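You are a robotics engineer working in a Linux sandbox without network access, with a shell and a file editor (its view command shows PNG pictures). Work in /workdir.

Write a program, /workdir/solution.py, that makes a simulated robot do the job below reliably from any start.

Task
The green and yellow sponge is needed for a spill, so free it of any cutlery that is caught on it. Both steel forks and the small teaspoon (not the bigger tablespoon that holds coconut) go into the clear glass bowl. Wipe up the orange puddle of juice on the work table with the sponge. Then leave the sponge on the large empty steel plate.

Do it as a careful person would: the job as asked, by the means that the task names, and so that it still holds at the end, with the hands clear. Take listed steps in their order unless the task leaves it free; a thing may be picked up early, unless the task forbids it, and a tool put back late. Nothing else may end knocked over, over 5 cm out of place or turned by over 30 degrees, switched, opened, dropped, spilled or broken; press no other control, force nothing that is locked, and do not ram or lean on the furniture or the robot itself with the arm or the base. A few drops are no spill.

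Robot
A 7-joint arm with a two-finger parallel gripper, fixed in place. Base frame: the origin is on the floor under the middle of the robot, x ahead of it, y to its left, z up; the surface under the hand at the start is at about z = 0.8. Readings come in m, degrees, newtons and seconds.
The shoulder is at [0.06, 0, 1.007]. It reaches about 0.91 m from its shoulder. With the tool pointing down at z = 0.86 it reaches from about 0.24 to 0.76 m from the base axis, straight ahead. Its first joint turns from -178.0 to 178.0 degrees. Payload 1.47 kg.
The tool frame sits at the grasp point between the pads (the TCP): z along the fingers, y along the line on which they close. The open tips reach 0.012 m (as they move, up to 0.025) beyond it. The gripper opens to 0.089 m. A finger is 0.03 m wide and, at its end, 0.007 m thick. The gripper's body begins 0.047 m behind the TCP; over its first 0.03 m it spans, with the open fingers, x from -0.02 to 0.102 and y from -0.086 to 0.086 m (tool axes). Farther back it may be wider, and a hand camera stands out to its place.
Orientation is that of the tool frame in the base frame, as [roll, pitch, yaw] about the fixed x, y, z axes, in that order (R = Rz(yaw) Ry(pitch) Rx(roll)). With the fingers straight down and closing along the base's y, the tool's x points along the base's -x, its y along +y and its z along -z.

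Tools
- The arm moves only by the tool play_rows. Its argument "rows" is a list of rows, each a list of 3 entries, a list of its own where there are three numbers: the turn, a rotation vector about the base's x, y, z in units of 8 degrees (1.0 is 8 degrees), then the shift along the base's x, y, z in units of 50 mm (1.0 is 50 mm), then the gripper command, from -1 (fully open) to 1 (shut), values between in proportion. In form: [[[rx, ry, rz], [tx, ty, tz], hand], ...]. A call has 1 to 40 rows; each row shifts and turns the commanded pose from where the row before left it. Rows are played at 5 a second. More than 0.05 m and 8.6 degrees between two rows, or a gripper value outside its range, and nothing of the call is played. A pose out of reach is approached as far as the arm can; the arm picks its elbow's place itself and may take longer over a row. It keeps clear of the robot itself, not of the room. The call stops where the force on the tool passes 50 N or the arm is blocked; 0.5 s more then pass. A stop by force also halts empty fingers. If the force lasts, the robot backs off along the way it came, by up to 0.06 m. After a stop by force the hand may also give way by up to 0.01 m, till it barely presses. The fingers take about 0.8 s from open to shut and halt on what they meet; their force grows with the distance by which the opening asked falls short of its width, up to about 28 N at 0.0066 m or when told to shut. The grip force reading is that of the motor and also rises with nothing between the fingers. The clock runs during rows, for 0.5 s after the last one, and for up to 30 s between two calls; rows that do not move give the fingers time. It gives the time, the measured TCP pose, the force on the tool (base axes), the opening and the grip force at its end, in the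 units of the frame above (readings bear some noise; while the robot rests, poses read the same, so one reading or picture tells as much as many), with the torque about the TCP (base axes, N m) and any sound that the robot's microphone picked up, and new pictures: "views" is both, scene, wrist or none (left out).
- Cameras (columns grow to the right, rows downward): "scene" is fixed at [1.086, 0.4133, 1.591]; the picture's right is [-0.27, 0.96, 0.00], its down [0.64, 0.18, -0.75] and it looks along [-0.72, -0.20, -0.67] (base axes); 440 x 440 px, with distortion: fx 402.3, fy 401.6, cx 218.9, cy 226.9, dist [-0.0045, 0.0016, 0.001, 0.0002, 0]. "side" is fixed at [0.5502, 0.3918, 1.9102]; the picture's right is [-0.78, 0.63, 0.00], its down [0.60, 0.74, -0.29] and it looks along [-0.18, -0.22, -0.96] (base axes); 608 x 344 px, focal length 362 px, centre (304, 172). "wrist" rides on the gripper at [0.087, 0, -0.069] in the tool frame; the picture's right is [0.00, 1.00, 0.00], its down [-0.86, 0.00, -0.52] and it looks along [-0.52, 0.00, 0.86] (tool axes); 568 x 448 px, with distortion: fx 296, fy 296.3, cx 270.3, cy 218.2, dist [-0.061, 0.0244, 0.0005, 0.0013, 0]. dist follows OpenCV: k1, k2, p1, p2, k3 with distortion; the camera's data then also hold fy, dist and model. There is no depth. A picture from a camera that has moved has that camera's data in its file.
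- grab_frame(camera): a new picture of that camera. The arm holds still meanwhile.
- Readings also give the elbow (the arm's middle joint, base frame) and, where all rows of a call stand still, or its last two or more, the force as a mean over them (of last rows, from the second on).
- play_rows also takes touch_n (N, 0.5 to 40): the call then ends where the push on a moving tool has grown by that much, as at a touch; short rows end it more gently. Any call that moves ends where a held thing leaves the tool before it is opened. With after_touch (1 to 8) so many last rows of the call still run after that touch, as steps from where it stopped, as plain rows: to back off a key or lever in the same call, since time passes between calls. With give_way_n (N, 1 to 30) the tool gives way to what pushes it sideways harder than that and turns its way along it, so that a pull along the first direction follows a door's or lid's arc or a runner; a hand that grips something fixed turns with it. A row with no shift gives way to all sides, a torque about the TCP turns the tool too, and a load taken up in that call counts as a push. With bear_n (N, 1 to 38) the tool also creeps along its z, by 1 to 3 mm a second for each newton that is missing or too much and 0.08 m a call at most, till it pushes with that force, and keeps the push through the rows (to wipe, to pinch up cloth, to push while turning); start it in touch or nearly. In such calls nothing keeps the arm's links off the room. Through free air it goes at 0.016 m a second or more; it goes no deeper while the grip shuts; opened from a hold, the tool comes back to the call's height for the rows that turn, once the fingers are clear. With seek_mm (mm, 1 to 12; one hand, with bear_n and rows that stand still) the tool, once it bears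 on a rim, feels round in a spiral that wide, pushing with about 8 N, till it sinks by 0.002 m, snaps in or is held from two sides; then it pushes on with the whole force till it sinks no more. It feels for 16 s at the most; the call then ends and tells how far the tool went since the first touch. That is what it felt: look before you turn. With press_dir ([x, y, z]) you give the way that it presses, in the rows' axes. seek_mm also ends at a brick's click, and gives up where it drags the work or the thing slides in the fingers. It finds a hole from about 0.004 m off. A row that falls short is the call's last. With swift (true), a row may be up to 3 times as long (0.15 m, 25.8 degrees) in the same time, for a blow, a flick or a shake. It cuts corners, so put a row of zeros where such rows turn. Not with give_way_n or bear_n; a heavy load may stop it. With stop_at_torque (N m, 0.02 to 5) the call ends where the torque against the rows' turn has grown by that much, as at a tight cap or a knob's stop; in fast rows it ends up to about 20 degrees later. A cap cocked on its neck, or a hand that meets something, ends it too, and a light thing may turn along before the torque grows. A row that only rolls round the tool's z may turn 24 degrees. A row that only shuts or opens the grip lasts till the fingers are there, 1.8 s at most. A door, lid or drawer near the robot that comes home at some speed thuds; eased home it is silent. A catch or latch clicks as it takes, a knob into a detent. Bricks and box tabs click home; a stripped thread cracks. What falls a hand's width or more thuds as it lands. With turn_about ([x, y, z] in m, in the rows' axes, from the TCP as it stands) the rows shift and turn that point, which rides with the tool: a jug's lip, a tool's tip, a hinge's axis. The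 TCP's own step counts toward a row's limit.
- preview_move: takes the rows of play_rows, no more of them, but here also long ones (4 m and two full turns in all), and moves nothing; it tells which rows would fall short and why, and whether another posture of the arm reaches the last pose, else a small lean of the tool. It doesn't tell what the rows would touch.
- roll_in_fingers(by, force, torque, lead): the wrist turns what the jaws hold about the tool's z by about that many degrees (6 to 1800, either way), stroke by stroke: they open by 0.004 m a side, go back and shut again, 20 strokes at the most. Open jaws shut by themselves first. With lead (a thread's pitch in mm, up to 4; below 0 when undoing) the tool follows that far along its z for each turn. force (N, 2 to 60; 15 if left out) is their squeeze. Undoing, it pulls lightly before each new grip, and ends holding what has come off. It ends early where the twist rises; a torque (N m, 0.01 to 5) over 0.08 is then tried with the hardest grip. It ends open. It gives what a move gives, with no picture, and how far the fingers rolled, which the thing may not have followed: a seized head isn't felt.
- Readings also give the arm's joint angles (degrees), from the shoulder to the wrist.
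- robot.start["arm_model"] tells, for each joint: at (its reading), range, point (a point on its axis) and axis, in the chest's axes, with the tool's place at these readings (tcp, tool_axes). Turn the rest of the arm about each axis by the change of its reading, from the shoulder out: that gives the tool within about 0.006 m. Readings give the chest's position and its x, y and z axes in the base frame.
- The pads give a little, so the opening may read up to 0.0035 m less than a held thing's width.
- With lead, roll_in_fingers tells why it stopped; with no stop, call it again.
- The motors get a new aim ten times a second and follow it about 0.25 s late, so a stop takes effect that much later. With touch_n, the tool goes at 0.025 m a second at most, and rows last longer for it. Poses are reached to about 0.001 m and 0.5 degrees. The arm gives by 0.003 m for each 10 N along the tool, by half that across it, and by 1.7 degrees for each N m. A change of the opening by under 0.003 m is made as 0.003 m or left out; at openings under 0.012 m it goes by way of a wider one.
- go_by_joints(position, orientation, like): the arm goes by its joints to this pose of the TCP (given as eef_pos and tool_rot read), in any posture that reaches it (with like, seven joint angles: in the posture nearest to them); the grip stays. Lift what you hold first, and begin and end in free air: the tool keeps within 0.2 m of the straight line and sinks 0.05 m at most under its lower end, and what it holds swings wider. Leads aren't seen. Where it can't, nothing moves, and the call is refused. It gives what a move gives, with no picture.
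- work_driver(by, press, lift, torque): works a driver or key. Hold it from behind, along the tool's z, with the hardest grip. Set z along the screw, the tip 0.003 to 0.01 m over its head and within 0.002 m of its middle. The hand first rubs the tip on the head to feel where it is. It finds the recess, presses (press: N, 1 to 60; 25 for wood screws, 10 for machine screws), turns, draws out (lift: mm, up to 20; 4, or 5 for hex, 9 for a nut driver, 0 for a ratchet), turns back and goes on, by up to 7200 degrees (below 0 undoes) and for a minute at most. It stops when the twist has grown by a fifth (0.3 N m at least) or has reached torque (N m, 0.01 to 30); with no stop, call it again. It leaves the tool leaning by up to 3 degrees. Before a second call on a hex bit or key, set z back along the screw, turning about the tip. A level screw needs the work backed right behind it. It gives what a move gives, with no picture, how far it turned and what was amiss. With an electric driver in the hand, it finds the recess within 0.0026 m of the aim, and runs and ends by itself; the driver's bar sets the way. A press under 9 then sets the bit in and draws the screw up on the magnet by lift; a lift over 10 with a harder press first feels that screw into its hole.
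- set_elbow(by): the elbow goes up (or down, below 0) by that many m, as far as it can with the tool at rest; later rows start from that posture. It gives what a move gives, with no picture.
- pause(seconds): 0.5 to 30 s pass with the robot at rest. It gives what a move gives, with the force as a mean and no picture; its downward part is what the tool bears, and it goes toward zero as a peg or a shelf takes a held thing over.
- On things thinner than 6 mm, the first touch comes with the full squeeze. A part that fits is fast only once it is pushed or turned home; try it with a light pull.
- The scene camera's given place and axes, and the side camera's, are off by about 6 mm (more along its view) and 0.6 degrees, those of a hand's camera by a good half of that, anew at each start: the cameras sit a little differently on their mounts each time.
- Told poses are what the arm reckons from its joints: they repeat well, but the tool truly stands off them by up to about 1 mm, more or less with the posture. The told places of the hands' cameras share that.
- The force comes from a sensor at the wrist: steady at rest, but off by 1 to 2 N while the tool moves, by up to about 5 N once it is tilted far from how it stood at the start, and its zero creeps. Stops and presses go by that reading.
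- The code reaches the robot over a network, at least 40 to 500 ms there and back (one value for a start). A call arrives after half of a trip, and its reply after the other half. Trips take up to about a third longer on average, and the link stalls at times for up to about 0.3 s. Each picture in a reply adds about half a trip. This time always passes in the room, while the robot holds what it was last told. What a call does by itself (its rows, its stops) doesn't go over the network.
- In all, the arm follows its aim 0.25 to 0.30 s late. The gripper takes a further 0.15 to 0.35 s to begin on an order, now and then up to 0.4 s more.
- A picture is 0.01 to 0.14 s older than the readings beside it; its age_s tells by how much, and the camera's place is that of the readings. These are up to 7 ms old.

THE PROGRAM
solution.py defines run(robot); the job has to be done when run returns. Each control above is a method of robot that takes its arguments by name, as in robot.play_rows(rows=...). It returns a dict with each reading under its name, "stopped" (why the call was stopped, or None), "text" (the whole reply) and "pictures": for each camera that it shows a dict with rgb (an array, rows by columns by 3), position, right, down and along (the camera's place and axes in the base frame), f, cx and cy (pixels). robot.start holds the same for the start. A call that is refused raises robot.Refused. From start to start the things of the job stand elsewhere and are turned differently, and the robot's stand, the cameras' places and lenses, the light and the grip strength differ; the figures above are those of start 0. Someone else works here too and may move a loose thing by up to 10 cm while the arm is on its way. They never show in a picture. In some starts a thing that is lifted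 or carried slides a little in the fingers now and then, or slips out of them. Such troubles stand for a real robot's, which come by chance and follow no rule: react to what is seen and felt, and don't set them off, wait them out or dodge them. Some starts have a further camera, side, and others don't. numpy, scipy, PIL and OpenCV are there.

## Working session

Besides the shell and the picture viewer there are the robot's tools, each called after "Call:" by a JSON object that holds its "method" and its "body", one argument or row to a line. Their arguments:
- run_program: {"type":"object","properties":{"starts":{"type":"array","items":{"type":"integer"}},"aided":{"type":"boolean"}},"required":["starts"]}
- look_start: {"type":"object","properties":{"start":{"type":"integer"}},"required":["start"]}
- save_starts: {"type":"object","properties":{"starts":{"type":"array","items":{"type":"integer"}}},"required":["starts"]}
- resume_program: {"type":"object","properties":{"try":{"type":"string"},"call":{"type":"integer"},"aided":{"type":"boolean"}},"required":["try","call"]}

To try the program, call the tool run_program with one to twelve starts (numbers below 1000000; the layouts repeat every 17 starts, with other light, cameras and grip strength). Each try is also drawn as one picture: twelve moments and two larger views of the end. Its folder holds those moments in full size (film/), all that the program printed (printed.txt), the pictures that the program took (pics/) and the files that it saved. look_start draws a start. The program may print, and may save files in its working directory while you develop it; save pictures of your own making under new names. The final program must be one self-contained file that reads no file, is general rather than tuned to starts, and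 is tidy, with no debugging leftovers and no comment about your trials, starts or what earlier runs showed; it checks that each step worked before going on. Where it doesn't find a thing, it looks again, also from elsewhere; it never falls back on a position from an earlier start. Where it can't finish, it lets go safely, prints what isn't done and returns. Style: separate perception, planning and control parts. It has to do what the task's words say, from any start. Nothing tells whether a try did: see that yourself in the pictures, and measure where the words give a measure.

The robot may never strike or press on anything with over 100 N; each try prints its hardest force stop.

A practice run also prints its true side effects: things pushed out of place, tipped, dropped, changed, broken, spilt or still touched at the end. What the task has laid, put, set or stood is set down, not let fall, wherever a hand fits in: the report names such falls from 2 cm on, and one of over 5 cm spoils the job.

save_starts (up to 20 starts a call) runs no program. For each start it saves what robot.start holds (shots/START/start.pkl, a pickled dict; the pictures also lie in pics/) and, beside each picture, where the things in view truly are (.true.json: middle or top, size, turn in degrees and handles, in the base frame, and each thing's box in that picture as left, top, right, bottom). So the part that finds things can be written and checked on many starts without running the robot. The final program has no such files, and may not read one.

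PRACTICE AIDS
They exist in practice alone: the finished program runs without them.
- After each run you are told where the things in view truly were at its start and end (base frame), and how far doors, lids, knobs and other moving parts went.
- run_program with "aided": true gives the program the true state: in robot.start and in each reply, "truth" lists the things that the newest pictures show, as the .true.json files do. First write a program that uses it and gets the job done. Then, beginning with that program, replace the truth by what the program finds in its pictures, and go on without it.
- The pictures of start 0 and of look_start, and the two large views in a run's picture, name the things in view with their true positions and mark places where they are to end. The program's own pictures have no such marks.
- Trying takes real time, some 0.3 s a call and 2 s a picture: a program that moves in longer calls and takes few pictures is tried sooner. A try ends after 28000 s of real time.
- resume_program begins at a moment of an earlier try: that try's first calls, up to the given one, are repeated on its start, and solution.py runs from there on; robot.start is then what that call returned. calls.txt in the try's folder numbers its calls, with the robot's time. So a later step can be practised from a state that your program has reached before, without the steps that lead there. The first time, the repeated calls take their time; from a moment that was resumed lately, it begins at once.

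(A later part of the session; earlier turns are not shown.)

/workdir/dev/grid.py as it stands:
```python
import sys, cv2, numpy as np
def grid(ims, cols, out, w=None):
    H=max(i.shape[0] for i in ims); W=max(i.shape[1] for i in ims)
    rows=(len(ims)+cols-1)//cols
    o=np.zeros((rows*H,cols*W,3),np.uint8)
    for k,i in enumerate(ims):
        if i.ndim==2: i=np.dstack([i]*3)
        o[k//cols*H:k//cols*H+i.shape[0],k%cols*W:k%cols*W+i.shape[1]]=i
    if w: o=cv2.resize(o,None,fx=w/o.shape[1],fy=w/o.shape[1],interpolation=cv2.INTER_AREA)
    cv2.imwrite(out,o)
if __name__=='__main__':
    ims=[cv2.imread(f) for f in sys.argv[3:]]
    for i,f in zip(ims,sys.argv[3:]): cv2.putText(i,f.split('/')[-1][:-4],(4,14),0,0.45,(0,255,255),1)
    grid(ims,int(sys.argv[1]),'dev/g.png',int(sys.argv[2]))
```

```bash
cd /workdir && cat src/e_terrain.py src/f_plan.py
```

```text
# ======================================================================================
# Perception: what stands in the hand's way
# ======================================================================================

def table_evidence(views, grid):
    """For each view, the cells where it shows the bare table, and those where something hides it."""
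    shots = [view.from_above(grid, TABLE_Z) for view in views]
    slopes = [np.gradient(grain(rgb, 0.9, 5.0))[::-1] for rgb, _ in shots]
    valid = [morph(valid, cv2.MORPH_ERODE, 4) for _, valid in shots]
    best = np.full((len(views), *grid.shape), -np.inf, np.float32)
    for i, j in itertools.combinations(range(len(views)), 2):
        shared, baseline = valid[i] & valid[j], grid.axes @ (views[j].place - views[i].place)[:2]
        if shared.any() and np.linalg.norm(baseline) > 0.06:
            du, dv = (baseline / np.linalg.norm(baseline)).tolist()
            a, b = (np.tanh((slopes[k][0] * du + slopes[k][1] * dv) / 2) for k in (i, j))
            likeness = blur(a * b, 3.5) / np.sqrt(blur(a * a, 3.5) * blur(b * b, 3.5) + 1e-4)
            best[[i, j]] = np.maximum(best[[i, j]], np.where(shared, likeness, -np.inf))
    bare = np.array([morph(layer > 0.55, cv2.MORPH_OPEN, 3) for layer in best])
    table = np.zeros(grid.shape, np.uint8)
    if bare.any():
        cv2.fillConvexPoly(table, cv2.convexHull(cv2.findNonZero(bare.any(0).astype(np.uint8))), 1)
    return bare, ~bare & np.isfinite(best) & (table > 0)


class Terrain:
    """The heights of all that stands around a place."""

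    def __init__(self, centre):
        self.centre = centre
        self.grid = Grid(centre, (0.48, 0.48), 0.003)
        self.points = self.grid.points(TABLE_Z)
        self.heights = np.full(self.grid.shape, TABLE_Z, np.float32)
        self.widened = {}

    def carve(self, views):
        """Take as solid what hides the table in two views and is seen through in none."""
        table = Grid(self.centre, (0.8, 0.8), 0.002)
        bare, hidden = (layers.astype(np.float32) for layers in table_evidence(views, table))
        for z in TABLE_Z + np.arange(0.01, 0.19, 0.01):
            votes = np.zeros(self.grid.shape, np.float32)
            for view, view_bare, view_hidden in zip(views, bare, hidden):
                stretch = (view.place[2] - TABLE_Z) / (view.place[2] - z)
                cells = table.to_cells(view.place + (self.points - view.place) * stretch)
                votes += sample(view_hidden - 100 * view_bare, cells)
            self.heights[morph(votes > 1.5, cv2.MORPH_OPEN, 1)] = z

    def near(self, points, margin):
        """The cells within the margin of any of these points."""
        cells = np.zeros(self.grid.shape, np.uint8)
        for cell in np.rint(self.grid.to_cells(points)).astype(int).tolist():
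            cv2.circle(cells, cell, round(margin / self.grid.cell), 1, -1)
        return cells > 0

    def clear(self, points):
        """Forget what was carved around things whose shape is known."""
        self.heights[self.near(points, 0.024)] = TABLE_Z

    def put_dish(self, dish, place):
        radius = apart(self.points, place)
        self.heights[radius < dish.radius] = TABLE_Z + np.interp(radius[radius < dish.radius], *dish.face.T)

    def put_sponge(self, sponge):
        self.heights[sponge.covers(self.points)] = SPONGE_TOP

    def put_piece(self, points):
        """Add a piece of cutlery by the points of its outline."""
        for point in points:
            spot = self.near([point], 0.005)
            self.heights[spot] = np.maximum(self.heights[spot], point[2] + 0.004)

    def intrusion(self, points, margin=0.0):
        """How deep the deepest of these points (last but one axis) lies in things widened by the margin."""
        if margin not in self.widened:
            self.widened[margin] = morph(self.heights, cv2.MORPH_DILATE, margin / self.grid.cell)
        return (sample(self.widened[margin], self.grid.to_cells(points), TABLE_Z) - points[..., 2]).max(-1)


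# ======================================================================================
# Perception: what is known of the table
# ======================================================================================

class Scene:
    """The last known places of the things of the job."""
    CLOSE_RANGE = 0.18

    def __init__(self):
        self.dishes = {BOWL: None, PLATE: None}
        self.sponge = None
        self.puddle = None
        self.loose = []
        self.stowed = []
        self.tablespoon = []
        self.survey_views = []
        self.surveyed_points = np.empty((0, 3))

    def missing(self, besides=()):
        """The kinds of cutlery that are not in the bowl, nor among these pieces."""
        kinds = [FORK, FORK, TEASPOON]
        for piece in (*self.stowed, *besides):
            kinds.remove(piece.kind)
        return kinds

    def note_dish(self, dish, place):
        """What lies in the bowl goes where the bowl goes."""
        if dish is BOWL and self.stowed:
            self.stowed = [replace(piece, place=piece.place + place - self.dishes[BOWL]) for piece in self.stowed]
        self.dishes[dish] = place

    def note_survey(self, views, grid):
        self.loose = []
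        self.note(views, grid, np.ones(grid.shape, bool), face_up if not self.survey_views else any_way_up)
        self.survey_views, self.surveyed_points = views, self.known_points()

    def note_close_look(self, views, place):
        self.loose = [piece for piece in self.loose if apart(piece.place, place) > self.CLOSE_RANGE - 0.02]
        grid = Grid(place, (0.58, 0.58), 0.0015)
        self.note(views, grid, apart(grid.points(TABLE_Z), place) < self.CLOSE_RANGE, any_way_up)

    def note(self, views, grid, allowed, shapes):
        """Take in all that these views show of the allowed cells."""
        edges, table = Edges(views, grid), grid.points(TABLE_Z)
        for dish in self.dishes:
            place = find_dish(edges, dish, allowed)
            if place is not None:
                self.note_dish(dish, place)
        sponge = find_sponge(views, grid)
        if sponge is not None or (self.sponge is not None and grid.value_at(allowed, self.sponge.place)):
            self.sponge = sponge
        if self.puddle is None:
            wet = find_puddle(views, grid)
            self.puddle = None if wet is None else table[wet]
        wanted = self.missing(besides=self.loose)
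        if wanted:
            allowed = allowed & (apart(table, SHOULDER) > 0.15) & (apart(table, SHOULDER) < 0.87)
            if self.dishes[BOWL] is not None:
                allowed &= apart(table, self.dishes[BOWL]) > 0.07
            known = [replace(piece, score=np.inf) for piece in self.tablespoon]
            found = assign(known + cutlery_candidates(edges, wanted, shapes, allowed, sponge), [*wanted, TABLESPOON],
                           taken=self.loose + self.stowed)
            self.tablespoon = [piece for piece in found if piece.kind is TABLESPOON]
            self.loose += [piece for piece in found if piece.kind is not TABLESPOON]

    def known_points(self):
        """Points all over the things whose shape is known."""
        things = [dish.points(place) for dish, place in self.dishes.items() if place is not None]
        things += [thing.points for thing in (self.sponge, *self.loose, *self.stowed) if thing is not None]
        return np.vstack([np.empty((0, 3)), *things])

    def terrain(self, centre, views, leaving_out=None):
        """What stands around a place: the known things but one, and whatever else the views show."""
        terrain = Terrain(centre)
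        if views:
            terrain.carve(views)
            terrain.clear(np.vstack([self.surveyed_points, self.known_points()]))
        for dish, place in self.dishes.items():
            if place is not None:
                terrain.put_dish(dish, place)
        if self.sponge is not None and self.sponge is not leaving_out:
            terrain.put_sponge(self.sponge)
        for piece in self.loose + self.stowed:
            if piece is not leaving_out:
                terrain.put_piece(piece.points)
        return terrain


# ======================================================================================
# Planning
# ======================================================================================

CRUISE_Z = 1.02
PINCH_OPENING = 0.026
RELEASE_OPENING = 0.022
SPONGE_SQUEEZE = 0.045


def in_reach(pose):
    """A rough test by the place of the wrist."""
    outward = unit(azimuth(pose.place))
    wrist = pose.backed(0.247).place - 0.076 * outward - SHOULDER
    return np.linalg.norm(wrist) < 0.633 and wrist @ outward > 0.1


def within_reach(pose):
    """The nearest pose further in or further out that the arm reaches."""
    outward = unit(azimuth(pose.place))
    options = (pose.shifted(shift * outward) for shift in sorted(np.arange(-30, 31) / 100, key=abs))
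    return next((option for option in options if in_reach(option)), pose)


def between(start, goal, step, turn):
    """Poses from start to goal, both included, on a sweep about the shoulder."""
    ends = np.array([[azimuth(pose.place), apart(pose.place, SHOULDER), pose.place[2], pose.heading, pose.pitch,
                      pose.roll] for pose in (start, goal)])
    change = ends[1] - ends[0]
    length = np.linalg.norm([np.radians(change[0]) * ends[:, 1].max(), *change[1:3]])
    count = int(max(1, np.ceil(length / step), np.ceil(np.linalg.norm(change[3:]) / turn)))
    return [Pose(from_shoulder(*values[:3]), *values[3:]) for values in np.linspace(*ends, count + 1)]


def route(start, goal):
    """Stops on the way between two high poses: the arm swings and turns at the smaller radius."""
    radii = [apart(pose.place, SHOULDER) for pose in (start, goal)]
    goal = replace(goal, heading=azimuth(goal.place) + wrap(goal.heading - azimuth(goal.place)))
    if apart(start.place, goal.place) < 0.12 and abs(start.heading - goal.heading) < 45:
        return [goal]
    radius = np.clip(min(radii), 0.36, 0.58)
    return [replace(pose, place=from_shoulder(azimuth(pose.place), radius, max(pose.place[2], CRUISE_Z)))
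            for pose in (start, goal)] + [goal]


def survey_stations(middle, number):
    """Looks straight down over the table; each further survey looks from other places."""
    offsets = np.array([-60, -45, -28, -12, 4, 20, 36, 50]) * (1 + 0.2 * number)
    radii = [(0.38, 0.56), (0.62, 0.33), (0.46, 0.65)][number % 3]
    return [Pose(from_shoulder(middle + offset, radii[k % 2], 1.17), middle + offset, CAMERA_DOWN_PITCH)
            for k, offset in enumerate(offsets)]


def overhead(place, turns=(0, 60, -60, 90, -90)):
    """A look straight down at a place, which the fingers do not hide."""
    options = [Pose(place, heading, CAMERA_DOWN_PITCH).bringing(
        CAMERA_ON_TOOL, at_height(place - 0.06 * unit(heading), TABLE_Z + 0.34))
        for heading in azimuth(place) + np.array(turns)]
    return next((option for option in options if in_reach(option)), within_reach(options[0]))


def past_the_sponge(place):
    """A look down at a place over the front edge of the held sponge."""
    heading = azimuth(place) + 60
    return within_reach(Pose(at_height(place - 0.055 * unit(heading), CRUISE_Z), heading))


def crowding(terrain, pose, hand, floor):
    """A cost for the hand meeting, or coming close to, anything above the floor on its way in to a pose."""
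    points = np.vstack([pose.backed(distance).to_base(hand) for distance in (0.0, 0.03, 0.06)])
    points[:, 2] = np.maximum(points[:, 2], floor + 0.004)
    touching, close = (terrain.intrusion(points, margin) for margin in (0.003, 0.012))
    return (touching > 0) * min(5 + 100 * touching, 8) + (close > 0) * 2


@dataclass(frozen=True)
class Pinch:
    """A way to take a piece: how far toward its head, and how the hand is turned and leaned to it."""
    along: float
    turn: float
    pitch: float
    roll: float

    def pose(self, piece):
        """The pose where the open finger tips just touch what the piece lies on."""
        tips = np.vstack([finger_tiers(PINCH_OPENING, side)[0] for side in (-1, 1)])
        pose = Pose(piece.spot(self.along), piece.yaw + self.turn, self.pitch, self.roll)
        return pose.backed((pose.to_base(tips)[:, 2].min() - piece.place[2]) / pose.axes[2, 2])

    @property
    def awkwardness(self):
        return (abs(self.along + 0.015) / 0.015 + 2.5 * (self.turn == 0) + abs(self.pitch) / 8
                + (self.pitch < 0) + abs(self.roll) / 3)


def plan_pinches(piece, terrain, failed):
    """Ways to take a piece, the best first; after failed ones, room counts for more."""
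    hand, leans, ranked = hand_points(PINCH_OPENING), (0, 12, -12, 22, -22), []
    offsets = [along for along in (-0.015, -0.03, 0.0, -0.045) if along > -0.27 * piece.kind.length]
    for pinch in itertools.starmap(Pinch, itertools.product(offsets, (180, 0), (*leans, 32), leans)):
        pose = pinch.pose(piece)
        if in_reach(pose) and in_reach(pose.backed(0.11)):
            room = (1 + len(failed)) * crowding(terrain, pose, hand, piece.place[2])
            ranked.append((pinch.awkwardness + room + 4 * failed.count(pinch), pinch))
    return [pinch for _, pinch in sorted(ranked, key=lambda entry: entry[0])]


def plan_into_bowl(kind, held, level_pitch, bowl, terrain, shunned):
    """Poses that lay a held piece as deep in the bowl as it goes, the best first."""
    hand, middle, ranked = hand_points(RELEASE_OPENING), (held.min(0) + held.max(0)) / 2, []
    for turn, less in itertools.product(range(-180, 180, 20), (0, 8, 16)):
        heading = azimuth(bowl) + turn
        pose = Pose(bowl, heading, level_pitch + kind.rest_slope - less).bringing(middle, bowl)
        shifts = lattice(np.arange(0, 0.05, 0.004), np.arange(-2, 3) * 0.012, [0.0]) @ level_axes(heading)
        rises = np.maximum(terrain.intrusion(shifts[:, None] + pose.to_base(held)),
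                           terrain.intrusion(shifts[:, None] + pose.to_base(hand), 0.006))
        pose = pose.shifted(shifts[rises.argmin()] + rises.min() * UP)
        if in_reach(pose) and in_reach(pose.shifted(0.13 * UP)):
            tried = sum(abs(wrap(heading - other)) < 50 for other in shunned)
            ranked.append((rises.min() + abs(turn) / 30000 + max(pose.pitch - 40, 0) / 1500 + 0.03 * tried, pose))
    return [pose for _, pose in sorted(ranked, key=lambda entry: entry[0])]


def laid_piece(piece, pose, held, pinch):
    """The held piece as it lies when let go at this pose."""
    slope = (pose.pitch - pinch.pitch) * (1 if pinch.turn else -1)
    laid = replace(piece, outline=piece.outline.sloped(slope), yaw=pose.heading - pinch.turn)
    return replace(laid, place=laid.place + pose.to_base(held).mean(0) - laid.points.mean(0))


def sponge_grip(sponge, turn, along=0.0):
    return Pose(at_height(sponge.place + along * unit(sponge.yaw), SPONGE_TOP + 0.002), sponge.yaw + turn)


def plan_sponge_grips(sponge, terrain):
    """Ways (turn, along) to take the sponge across its width, the best first."""
    def cost(way):
        pose = sponge_grip(sponge, *way)
        return (crowding(terrain, pose, hand_points(FULLY_OPEN), TABLE_Z + 0.01) + 200 * abs(way[1])
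                + abs(wrap(pose.heading - azimuth(pose.place))) / 180)

    return sorted(itertools.product((0, 180), (0.0, -0.015, 0.015)), key=cost)


def plan_wipe(wet, held, terrain):
    """Corners of a path to and fro over the wet points that keeps the held sponge off other things."""
    body, options = np.vstack([held, hand_points(SPONGE_SQUEEZE)]), []
    for turn in range(-90, 91, 15):
        heading = azimuth(wet.mean(0)) + turn
        axes = level_axes(heading)
        local = wet @ axes.T
        middle, half = (local.max(0) + local.min(0)) / 2, (local.max(0) - local.min(0)) / 2
        length, width = max(half[0] + 0.01, 0.035), max(half[1] - 0.01, 0.01)
        corners, swept = [], np.zeros(len(wet), bool)
        for number, across in enumerate(np.linspace(-width, width, int(np.ceil(width / 0.0125)) + 1)):
            lane = middle + lattice(np.linspace(-length, length, 15) * (-1) ** number, [across], [0.0])
            poses = [Pose(at_height(spot, SPONGE_TOP + 0.006), heading) for spot in lane @ axes]
            free = [k for k, pose in enumerate(poses) if terrain.intrusion(pose.to_base(body), 0.012) < 0]
            if len(free) > 3 and free[-1] - free[0] == len(free) - 1:
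                corners += [poses[free[0]], poses[free[-1]]]
                swept |= (np.abs(local[:, None, :2] - lane[free, :2]) < (0.015, 0.015)).all(2).any(1)
        if corners and all(in_reach(pose) for pose in corners):
            options.append((swept.mean() - 0.004 * len(corners) - half[1], corners))
    return max(options, key=lambda option: option[0])[1] if options else []


def plan_onto_plate(held, plate, terrain):
    """Poses that set the held sponge on the plate, the best first."""
    hand, ranked = hand_points(0.08), []
    bottom = np.array([*held[:, :2].mean(0), held[:, 2].max()])
    for inset, pitch, turn in itertools.product((0.0, 0.015, 0.03), (0, 10, 20), (0, 45, -45, 90, -90)):
        spot = plate - inset * unit(azimuth(plate)) + PLATE.face[0, 1] * UP
        pose = Pose(plate, azimuth(plate) + turn, pitch).bringing(bottom, spot)
        if in_reach(pose) and in_reach(pose.backed(0.06)):
            ranked.append((100 * inset + pitch / 2 + abs(turn) / 180 + crowding(terrain, pose, hand, TABLE_Z + 0.02), pose))
    return [pose for _, pose in sorted(ranked, key=lambda entry: entry[0])]
```

```bash
cd /workdir && cat src/g_control.py src/h_job.py; cat dev/hooks.py dev/build.sh dev/lib.py
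```

```text
# ======================================================================================
# Control
# ======================================================================================

class Setback(Exception):
    """A step did not work; it may after a new look."""


class Arm:
    """Moves the hand, and knows its pose and what it holds."""

    def __init__(self, robot):
        self.robot, self.reading = robot, robot.start
        self.finger_command = float(np.clip(1 - 2 * self.reading["width"] / FULLY_OPEN, -1, 1))
        self.mounting = None
        self.held = None

    @property
    def pose(self):
        """The hand's pose; its heading counts whole turns as the last joint does."""
        axes = Rotation.from_euler("xyz", self.reading["tool_rot"], degrees=True).as_matrix()
        pose = Pose.from_axes(self.reading["eef_pos"], axes)
        by_joint = azimuth(pose.place) - self.reading["joint angles"][6]
        return replace(pose, heading=by_joint + wrap(pose.heading - by_joint))

    @property
    def tips_z(self):
        tips = [finger_tiers(self.reading["width"], side)[0] for side in (-1, 1)]
        return self.pose.to_base(np.vstack(tips))[:, 2].min()

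    @property
    def is_gripping(self):
        return self.reading["width"] > 0.0012 and self.reading["grip_force"] > 2.5

    def rows(self, path):
        return [[(Rotation.from_matrix(b.axes @ a.axes.T).as_rotvec(degrees=True) / 8).tolist(),
                 ((b.place - a.place) / 0.05).tolist(), self.finger_command] for a, b in zip(path, path[1:])]

    def path(self, goals, step):
        path = [self.pose]
        for goal in goals:
            path += between(path[-1], goal, step, 7.0)[1:]
        return path

    def play(self, path, **options):
        """Follow a path; tell whether a touch that was asked for ended it."""
        rows = self.rows(path)
        for first in range(0, len(rows), 40):
            self.reading = self.robot.play_rows(rows=rows[first:first + 40], **options)
            stop, aim = self.reading["stopped"], path[min(first + 40, len(rows))]
            if self.held is not None and not self.is_gripping:
                raise Setback("what the hand held has slipped out")
            if stop and "touch_n" in options and "changed by" in stop:
                return True
            if stop:
                raise Setback(f"the arm was stopped: {stop}")
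            if apart(self.pose.place, aim.place) > 0.012 or abs(wrap(self.pose.heading - aim.heading)) > 6:
                raise Setback("the arm fell short of a pose")
        return False

    def move(self, goal, step=0.025, **options):
        """Go to a pose nearby, turning the short way."""
        heading = self.pose.heading + wrap(goal.heading - self.pose.heading)
        return self.play(self.path([replace(goal, heading=heading)], step), **options)

    def feel_down(self, goal, step, force):
        """Go toward a pose until the hand touches something; tell whether it did."""
        return self.move(goal, step, touch_n=force)

    def rise(self):
        if self.pose.place[2] < CRUISE_Z - 0.01:
            self.move(within_reach(self.pose.at_height(CRUISE_Z)))

    def withdraw(self):
        """Back out along the fingers, then go up."""
        if self.pose.place[2] < CRUISE_Z - 0.05:
            self.move(self.pose.backed(0.04), 0.012)
        self.rise()

    def travel(self, goal):
        """Go high over everything to a pose, or to the nearest one above it."""
        self.rise()
        above = within_reach(goal.backed(max(CRUISE_Z - goal.place[2], 0) / -goal.axes[2, 2]))
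        self.play(self.path(route(self.pose, above), 0.04 if self.held is None else 0.025))

    def take_posture(self, goal):
        """Go to a high pose with the elbow up."""
        try:
            orientation = Rotation.from_matrix(goal.axes).as_euler("xyz", degrees=True)
            self.reading = self.robot.go_by_joints(position=goal.place.tolist(), orientation=orientation.tolist(),
                                                   like=[azimuth(goal.place), -30, 0, 120, 0, 60, 0])
        except self.robot.Refused:
            self.travel(goal)

    def reaches(self, goal):
        """Ask the robot whether it can go to a low pose by the usual way."""
        stops = route(self.pose, within_reach(goal.backed((CRUISE_Z - goal.place[2]) / -goal.axes[2, 2])))
        goal = replace(goal, heading=stops[-1].heading)
        path = [self.pose]
        for stop in (*stops, goal):
            path += between(path[-1], stop, 0.1, 25.0)[1:]
        return "fall short" not in self.robot.preview_move(rows=self.rows(path))["text"]

    def grip(self, width):
        self.finger_command = float(np.clip(1 - 2 * width / FULLY_OPEN, -1, 1))
        self.reading = self.robot.play_rows(rows=[[[0, 0, 0], [0, 0, 0], self.finger_command]] * 2)

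    def release(self, width):
        self.held = None
        self.grip(width)

    def rub(self, corners, force):
        """Slide along these corners, bearing down with this force."""
        for corner in corners:
            self.move(corner.at_height(self.pose.place[2]), 0.008, bear_n=force)

    def look(self):
        picture = self.robot.grab_frame(camera="wrist")["pictures"]["wrist"]
        return View(picture, (self.pose, self.reading["width"], self.held), self.mounting)

    def look_from(self, pose):
        self.travel(pose)
        return self.look()


# ======================================================================================
# The job
# ======================================================================================

class Hopeless(Exception):
    """A step cannot be done, and trying again will not help."""


class Job:
    SURVEYS = 4
    ATTEMPTS = 10

    def __init__(self, robot):
        self.robot, self.arm, self.scene = robot, Arm(robot), Scene()
        self.surveys = 0
        self.focus = None           # where the last step went on, to be looked at after a setback
        self.taken_at = None        # the pose at which the held thing was taken
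        self.failed_pinches = []
        self.wet_look = None        # the puddle before the first wipe

    # ---- looking ----

    def survey(self):
        """Look over the whole table, starting from where the start pictures show the sponge."""
        if self.surveys == self.SURVEYS:
            raise Hopeless("it was not found anywhere on the table")
        fixed = [View(picture) for name, picture in self.robot.start["pictures"].items() if name == "scene"]
        hint = self.scene.sponge or find_sponge(fixed, Grid(SHOULDER + (0.3, 0, 0), (0.8, 1.4), 0.003))
        middle = azimuth(self.robot.start["eef_pos"] if hint is None else hint.place)
        stations = survey_stations(middle, self.surveys)[::-1 if azimuth(self.arm.pose.place) > middle else 1]
        self.surveys += 1
        self.arm.rise()
        self.arm.grip(0.012)
        self.arm.take_posture(stations[0])
        views = [self.arm.look()]
        for station in stations[1:]:
            self.arm.move(within_reach(station), 0.04)
            views.append(self.arm.look())
        grid = Grid(from_shoulder(middle, 0.48, TABLE_Z), (0.9, 1.6), 0.002, middle)
        if self.arm.mounting is None:
            self.arm.mounting = calibrate(views, grid)
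        self.scene.note_survey(views, grid)

    def find(self, getter):
        """Survey the table until the scene knows a thing."""
        while getter() is None:
            self.survey()
        return getter()

    def look_around(self, place):
        views = [self.arm.look_from(overhead(place, [turn])) for turn in (-60, 60)]
        self.scene.note_close_look(views, place)
        return views

    def dish_shift(self, dish):
        """Look for a dish from where the hand is; tell how far it is from where it was, or None."""
        old = self.scene.dishes[dish]
        edges = Edges([self.arm.look()], Grid(old, (0.5, 0.5), 0.002))
        place = find_dish(edges, dish, apart(edges.grid.points(TABLE_Z), old) < 0.14)
        if place is None:
            return None
        self.scene.note_dish(dish, place)
        return place - old

    def go_over(self, dish, plan):
        """Bring what is held above its planned pose in a dish that is seen to be there; give that pose."""
        for _ in range(4):
            pose = self.first_in_reach(plan(self.scene.dishes[dish]))
            self.arm.travel(pose.at_height(CRUISE_Z))
            shift = self.dish_shift(dish)
            if shift is None:
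                self.look_around(self.scene.dishes[dish])
            elif np.linalg.norm(shift) < 0.015:
                return pose.shifted(shift)
        self.scene.dishes[dish] = None
        raise Setback(f"the {dish.name} is not where it was")

    def is_still_there(self, dish):
        shift = self.dish_shift(dish)
        return shift is not None and np.linalg.norm(shift) < 0.015

    def first_in_reach(self, options, pose_of=lambda pose: pose):
        for option in options[:15]:
            if self.arm.reaches(pose_of(option)):
                return option
        raise Setback("no pose for it is within reach")

    # ---- cutlery ----

    def stow_cutlery(self):
        while self.scene.missing():
            self.find(lambda: self.scene.dishes[BOWL])
            piece = self.find(self.next_piece)
            piece, pinch = self.pick_up(piece)
            self.put_in_bowl(piece, pinch)

    def next_piece(self):
        """What lies on the sponge comes first, the fork before the spoon."""
        return max(self.scene.loose, key=lambda piece: (piece.place[2], piece.kind.length), default=None)

    def pick_up(self, known):
        arm, self.focus = self.arm, known.place
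        arm.grip(PINCH_OPENING)
        view = arm.look_from(overhead(known.place))
        piece = refit(known, [view], 0.012, 6, cell=0.0015)
        if piece.score < 0.8 * piece.kind.least_fit:
            raise Setback(f"the {piece.kind.name} is not where it was")
        terrain = self.scene.terrain(piece.place, [*self.scene.survey_views, view], leaving_out=known)
        pinch = self.first_in_reach(plan_pinches(piece, terrain, self.failed_pinches), lambda way: way.pose(piece))
        arm.travel(pinch.pose(piece))
        arm.move(pinch.pose(piece).backed(0.11))
        piece = self.follow(piece)
        arm.move(pinch.pose(piece).backed(0.1))
        if arm.feel_down(pinch.pose(piece).backed(0.016), 0.005, 3.5):
            self.failed_pinches.append(pinch)
            raise Setback(f"something is in the way of the {piece.kind.name}")
        piece = self.follow(piece)
        pose = pinch.pose(piece)
        arm.move(pose.backed(0.012), 0.005)
        arm.feel_down(pose.backed(TABLE_Z - piece.place[2] - 0.005), 0.001, 1.5)
        on_sponge = arm.tips_z > TABLE_Z + 0.015
        arm.move(arm.pose.backed(0.0035 if on_sponge else 0.0008))
        arm.grip(0.0)
        if not arm.is_gripping:
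            self.failed_pinches.append(pinch)
            raise Setback(f"the fingers missed the {piece.kind.name}")
        self.scene.loose.remove(known)
        self.taken_at, self.focus, arm.held = arm.pose, None, arm.pose.to_tool(piece.points)
        arm.withdraw()
        return piece, pinch

    def follow(self, piece):
        """Look again at a piece under the hand."""
        piece = refit(piece, [self.arm.look()], 0.008, 3)
        if piece.score < 0.45 * piece.kind.least_fit:
            raise Setback(f"the {piece.kind.name} has been moved")
        return piece

    def put_in_bowl(self, piece, pinch):
        arm, shunned = self.arm, []

        def plan(bowl):
            terrain = self.scene.terrain(bowl, self.scene.survey_views)
            return plan_into_bowl(piece.kind, arm.held, pinch.pitch, bowl, terrain, shunned)

        for slack in (0.015, 0.02, 0.025, 0.035):
            pose = self.go_over(BOWL, plan)
            arm.move(pose.shifted(0.1 * UP))
            if not arm.feel_down(pose.shifted(0.02 * UP), 0.005, 3.5):
                arm.feel_down(pose.shifted(-0.015 * UP), 0.002, 2.0)
            if self.is_still_there(BOWL) and arm.pose.place[2] < pose.place[2] + slack:
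                break
            shunned.append(pose.heading)
            arm.rise()
        else:
            raise Setback(f"the {piece.kind.name} does not go down into the bowl")
        laid = laid_piece(piece, arm.pose, arm.held, pinch)
        self.failed_pinches, self.focus = [], self.scene.dishes[BOWL]
        arm.release(RELEASE_OPENING)
        arm.withdraw()
        self.check_bowl(laid)

    def check_bowl(self, laid):
        """See that a piece let go in the bowl has stayed in it."""
        bowl = self.scene.dishes[BOWL]
        seen = find_in_bowl([self.arm.look_from(overhead(bowl))], bowl, laid.kind, self.scene.stowed)
        if seen is None:
            self.look_around(bowl)
        if laid.kind in self.scene.missing(besides=self.scene.loose):
            self.scene.stowed.append(seen or laid)

    # ---- sponge ----

    def take_sponge(self):
        arm = self.arm
        if arm.held is not None:
            return
        known = self.find(lambda: self.scene.sponge)
        self.focus = known.place
        view = arm.look_from(overhead(known.place))
        sponge = self.follow_sponge(known, view, 0.02)
        if sponge.bare < 0.93:
            raise Setback("something still lies on the sponge")
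        terrain = self.scene.terrain(sponge.place, [*self.scene.survey_views, view], leaving_out=known)
        way = self.first_in_reach(plan_sponge_grips(sponge, terrain), lambda way: sponge_grip(sponge, *way))
        arm.grip(FULLY_OPEN)
        arm.travel(sponge_grip(sponge, *way))
        arm.move(sponge_grip(sponge, *way).backed(0.06))
        sponge = self.follow_sponge(sponge, arm.look(), 0.01)
        arm.move(sponge_grip(sponge, *way).backed(0.035))
        if arm.feel_down(sponge_grip(sponge, *way), 0.005, 3.5):
            raise Setback("something is in the way of the sponge")
        sponge = self.follow_sponge(sponge, arm.look(), 0.012)
        arm.grip(SPONGE_SQUEEZE)
        if not arm.is_gripping:
            raise Setback("the fingers missed the sponge")
        self.scene.sponge = None
        self.taken_at, self.focus, arm.held = arm.pose, None, arm.pose.to_tool(sponge.points)
        arm.withdraw()

    @staticmethod
    def follow_sponge(known, view, tolerance):
        sponge = find_sponge([view], Grid(known.place, (0.3, 0.3), 0.002))
        if sponge is None or apart(sponge.place, known.place) > tolerance:
            raise Setback("the sponge has been moved")
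        return replace(sponge, yaw=known.yaw + wrap(sponge.yaw - known.yaw, 180))

    def wipe_juice(self):
        arm = self.arm
        middle = self.find(lambda: self.scene.puddle).mean(0)
        grid = Grid(middle, (0.22, 0.22), 0.001)
        self.take_sponge()
        for _ in range(5):
            view = arm.look_from(past_the_sponge(middle))
            if not shows_sponge(view):
                arm.release(FULLY_OPEN)
                raise Setback("the sponge is not in the hand")
            if self.wet_look is None:
                wet = find_puddle([view], grid)
                if wet is None:
                    self.scene.puddle = None
                    raise Setback("the puddle is not where it was seen")
                self.wet_look = (view, wet)
            else:
                wet = juice_left(self.wet_look[0], view, grid, self.wet_look[1])
            if wet.sum() * grid.cell ** 2 < DROP_AREA:
                return
            self.wipe(grid.points(TABLE_Z)[wet][::5])
        raise Hopeless("some juice does not come off")

    def wipe(self, wet):
        arm = self.arm
        corners = plan_wipe(wet, arm.held, self.scene.terrain(wet.mean(0), views=[]))
        if not corners:
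            raise Hopeless("there is no room for the sponge")
        arm.travel(corners[0])
        arm.move(corners[0].shifted(0.035 * UP))
        if not arm.feel_down(corners[0].shifted(-0.012 * UP), 0.002, 3.0) or arm.pose.place[2] > SPONGE_TOP + 0.02:
            raise Setback("the sponge did not come down on the table")
        arm.rub(corners[1:], 5.0)
        arm.withdraw()

    def park_sponge(self):
        arm = self.arm
        while not self.sponge_is_parked():
            self.find(lambda: self.scene.dishes[PLATE])
            self.take_sponge()
            for _ in range(4):
                pose = self.go_over(PLATE, lambda plate: plan_onto_plate(
                    arm.held, plate, self.scene.terrain(plate, self.scene.survey_views)))
                arm.move(pose.shifted(0.05 * UP))
                arm.feel_down(pose.shifted(-0.015 * UP), 0.003, 2.5)
                if self.is_still_there(PLATE) and arm.pose.place[2] < pose.place[2] + 0.018:
                    break
                arm.rise()
            else:
                raise Setback("the sponge does not go down on the plate")
            self.focus = self.scene.dishes[PLATE]
            arm.release(0.08)
            arm.withdraw()
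            arm.travel(overhead(self.focus))
            self.scene.note_close_look([arm.look()], self.focus)
            if not self.sponge_is_parked():
                raise Setback("the sponge is not seen on the plate")

    def sponge_is_parked(self):
        sponge, plate = self.scene.sponge, self.scene.dishes[PLATE]
        return sponge is not None and plate is not None and apart(sponge.points, plate).max() < PLATE.radius

    # ---- setbacks ----

    def let_go(self):
        """Set down what is held where it was taken, and get clear."""
        arm = self.arm
        if arm.held is not None and arm.is_gripping:
            self.focus = self.taken_at.place
            arm.travel(self.taken_at)
            arm.move(self.taken_at.backed(0.05))
            arm.feel_down(self.taken_at.at_height(TABLE_Z + 0.02), 0.002, 3.0)
        if self.focus is None:
            self.focus = arm.pose.place
        arm.release(min(max(arm.reading["width"] + 0.015, PINCH_OPENING), FULLY_OPEN))
        arm.withdraw()

    def recover(self):
        """Get clear, and look afresh at where the trouble was."""
        self.let_go()
        views, bowl = self.look_around(self.focus), self.scene.dishes[BOWL]
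        if bowl is not None and apart(bowl, self.focus) < Scene.CLOSE_RANGE:
            for kind in self.scene.missing(besides=self.scene.loose):
                seen = find_in_bowl(views, bowl, kind, self.scene.stowed)
                self.scene.stowed += [] if seen is None else [seen]
        self.focus = None

    def persist(self, step):
        """Do a step, looking again after each setback; give what went wrong if it stays undone."""
        trouble = None
        for _ in range(self.ATTEMPTS):
            try:
                if trouble is not None:
                    self.recover()
                step()
                return None
            except (Setback, self.robot.Refused) as error:
                trouble = error
            except Hopeless as error:
                return error
        return trouble


def run(robot):
    job = Job(robot)
    steps = [(job.stow_cutlery, "put the forks and the teaspoon into the bowl"),
             (job.wipe_juice, "wipe up the juice"),
             (job.park_sponge, "leave the sponge on the plate")]
    for step, aim in steps:
        trouble = job.persist(step)
        if trouble is not None:
            print(f"Not done: {aim} ({trouble}).")
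            job.persist(job.let_go)


# ---------------- development hooks ----------------
import pickle as _pk, traceback as _tb, time as _time
_LOG = open('log.txt', 'w'); _N = [0]; _ARM = [None]
def _log(*a):
    t = _ARM[0].reading['t'] if _ARM[0] else 0
    print('%6.1f' % t, *a, file=_LOG, flush=True)
def _fmt(x):
    if isinstance(x, Piece): return '%s(%.2f %s %.0f o%d)' % (x.kind.name, x.score, x.place.round(3).tolist(), wrap(x.yaw), x.outline is not x.kind.outline)
    if isinstance(x, Pose): return 'Pose(%s h%.0f p%.0f r%.0f)' % (x.place.round(3).tolist(), x.heading, x.pitch, x.roll)
    if isinstance(x, Sponge): return 'Sponge(%s %.0f %.2f)' % (x.place.round(3).tolist(), x.yaw, x.bare)
    if isinstance(x, np.ndarray): return str(x.round(3).tolist()) if x.size < 7 else 'arr(%d)' % (x.sum() if x.dtype == bool else len(x))
    if isinstance(x, (list, tuple)): return '[' + ' '.join(_fmt(i) for i in x[:5]) + ']'
    if isinstance(x, (float, np.floating)): return '%.3f' % x
    return str(x)[:90]
def _wrap(owner, name, extra=None):
    f = owner[name] if isinstance(owner, dict) else getattr(owner, name)
    def g(*a, **k):
        r = f(*a, **k); _log(name, _fmt(r) if r is not None or not extra else '', extra(*a) if extra else ''); return r
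    if isinstance(owner, dict): owner[name] = g
    else: setattr(owner, name, g)
def _look(self):
    import sys
    _ARM[0] = self
    r = self.robot.grab_frame(camera='wrist'); p = r['pictures']['wrist']; _N[0] += 1
    fr = sys._getframe(1)
    while fr.f_code.co_name in ('look_from', '<listcomp>', 'g'): fr = fr.f_back
    tag = fr.f_code.co_name.replace('_', '')
    _pk.dump(dict(p, cam='wrist', pos=self.pose.place, R=self.pose.axes, width=self.reading['width'], held=self.held, truth=r.get('truth')), open('p%03d_%s.pkl' % (_N[0], tag), 'wb'))
    if self.mounting is not None: np.save('cal.npy', self.mounting)
    if tag != 'survey': _log('   pic', _N[0], tag, ' '.join('%s%s' % (t['name'][:4], np.round(t['centre'], 3).tolist()) for t in r.get('truth') or [] if t['name'] in ('fork', 'teaspoon', 'sponge') and apart(t['centre'], self.pose.place) < 0.12))
    return View(p, (self.pose, self.reading['width'], self.held), self.mounting)
Arm.look = _look
_st = lambda a, *x: '%s F%s w%.4f g%.1f' % (_fmt(a.pose), a.reading['wrist_force'], a.reading['width'], a.reading['grip_force'])
_wrap(Arm, 'feel_down', lambda a, goal, *x: _st(a) + ' goal z %.3f' % goal.place[2]); _wrap(Arm, 'grip', _st); _wrap(Arm, 'rub', _st)
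for _n in ('follow', 'first_in_reach', 'dish_shift', 'go_over'): _wrap(Job, _n)
for _n in ('find_in_bowl', 'find_sponge', 'find_puddle', 'juice_left', 'plan_wipe'): _wrap(globals(), _n)
_wrap(Scene, 'note', lambda s, *a: '%s %s %s %s' % (_fmt(list(s.dishes.values())), _fmt(s.loose), _fmt(s.tablespoon), _fmt(s.puddle.mean(0)) if s.puddle is not None else None))
_reaches = Arm.reaches
def _r(self, goal):
    ok = _reaches(self, goal)
    if not ok: _log('   unreachable', _fmt(goal))
    return ok
Arm.reaches = _r
def _si(self, msg):
    Exception.__init__(self, msg); a = _ARM[0]; _log('SETBACK', msg, _st(a) if a else ''); print('setback t=%.0f pic%d:' % (a.reading['t'] if a else 0, _N[0]), msg[:80])
Setback.__init__ = _si
_run = run
def run(robot):
    try: _run(robot)
    except Exception: _log(_tb.format_exc()); print(_tb.format_exc()[-700:])
    _log('END cpu', _time.process_time())
#!/bin/bash
cd /workdir; cat src/*.py > solution.py
for f in "$@"; do cat dev/$f.py >> solution.py; done
python3 -m pyflakes solution.py 2>/dev/null; python3 -c "exec(open('solution.py').read())"; wc -l solution.py
import sys, glob, pickle, time, os
sys.path.insert(0,'/workdir/dev')
from grid import grid as mosaic
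src=''.join(open(f).read() for f in sorted(glob.glob('/workdir/src/*.py')))
exec(compile(src,'SRC','exec'))
def load(f, err=None):
    p=pickle.load(open(f,'rb'))
    v=View(p,(Pose.from_axes(p['pos'],p['R']),p['width'],p.get('held')) if p.get('cam','wrist')=='wrist' else None, err); v.truth=p.get('truth'); v.file=f
    return v
def views(run,tag,err=None): return [load(f,err) for f in sorted(glob.glob(f'{run}/p*_{tag}.pkl'))]
def show(ims,cols,w=None): mosaic([np.clip(i,0,255).astype(np.uint8)[...,::-1] if i.ndim==3 else np.clip(i,0,255).astype(np.uint8) for i in ims],cols,'/workdir/dev/g.png',w)
def tru(v,name): return [t for t in (v.truth or []) if t['name']==name]
BIG=lambda: Grid((0.4,0.15),(1.1,1.7),0.002)
def cal(run):
    f=run+'/cal.npy'
    if not os.path.exists(f): np.save(f,calibrate(views(run,'survey'),BIG()))
    return np.load(f)

def alltruth(vs,name):
    o={}
    for v in vs:
        for t in tru(v,name): o[tuple(t['centre'])]=t
    return list(o.values())
def label(vs,p,yaw):
    b=min([(apart(t['centre'],p),n,t) for n in('fork','teaspoon','tablespoon','glass mixing bowl','draining plate') for t in alltruth(vs,n)],key=lambda x:x[0],default=(1,))
    if b[0]>0.05: return '-'
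    d=level_axes(b[2]['yaw'])@(p-np.array(b[2]['centre']))*1000
    return '%s:%.0f,%.0f/%.0f'%(b[1][:4],d[0],d[1],wrap(yaw-b[2]['yaw']))
def pl(vs,ps): return ' '.join('[%s%s %.2f %s]'%(p.kind.name[:3],'' if p.outline is p.kind.outline else '*',p.score,label(vs,p.place,p.yaw)) for p in ps)
def syaw(t):
    c=np.array(t['corners'])[:,:2]; return bearing(max((c[1]-c[0],c[2]-c[1]),key=np.linalg.norm))
def ortho(vs,g,z=0.8):
    best=np.zeros(g.shape); out=np.zeros((*g.shape,3),np.float32); P=g.points(z)
    for v in vs:
        rgb,valid=v.from_above(g,z); w=valid*(v.place[2]-z)/np.linalg.norm(P-v.place,axis=2)
        m=w>best; out[m]=rgb[m]; best[m]=w[m]
    return out
def draw(v,ps):
    im=v.rgb.copy()
    for p,col in zip(ps,[(255,0,0),(0,255,0),(0,120,255),(255,255,0),(255,0,255)]*3):
        for c in v.project(p.points): cv2.circle(im,tuple(c.round().astype(int)),1,col,-1)
    return im
def scene_of(run):
    f=run+'/scene.pk'; vs=views(run,'survey',cal(run))[:8]; S=Scene()
    if os.path.exists(f):
        d=pickle.load(open(f,'rb')); K={k.name:k for k in(FORK,TEASPOON,TABLESPOON)}
        S.dishes={BOWL:d['b'],PLATE:d['p']}; S.sponge=Sponge(*d['s']); S.puddle=d['w']; S.loose=[Piece(K[n],K[n].outline,p,y,s) for n,p,y,s in d['l']]
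        S.survey_views,S.surveyed_points=vs,S.known_points(); return S
    m=np.mean([azimuth(v.tool[0].place) for v in vs])+4.4
    S.note_survey(vs,Grid(from_shoulder(m,0.48,TABLE_Z),(0.9,1.6),0.002,m))
    pickle.dump(dict(b=S.dishes[BOWL],p=S.dishes[PLATE],s=(S.sponge.place,S.sponge.yaw,S.sponge.bare),w=S.puddle,l=[(p.kind.name,p.place,p.yaw,p.score) for p in S.loose]),open(f,'wb'))
    return S
def tmap(T,poses=(),w=0.026,k=2.5):
    im=cv2.resize(cv2.applyColorMap(np.clip((T.heights-0.8)/0.18*255,0,255).astype(np.uint8),cv2.COLORMAP_TURBO)[...,::-1].copy(),None,fx=k,fy=k,interpolation=0)
    for p in poses:
        for c in T.grid.to_cells(p.to_base(hand_points(w))): im[int(c[1]*k+1),int(c[0]*k+1)]=255
    return im.astype(np.float32)
```

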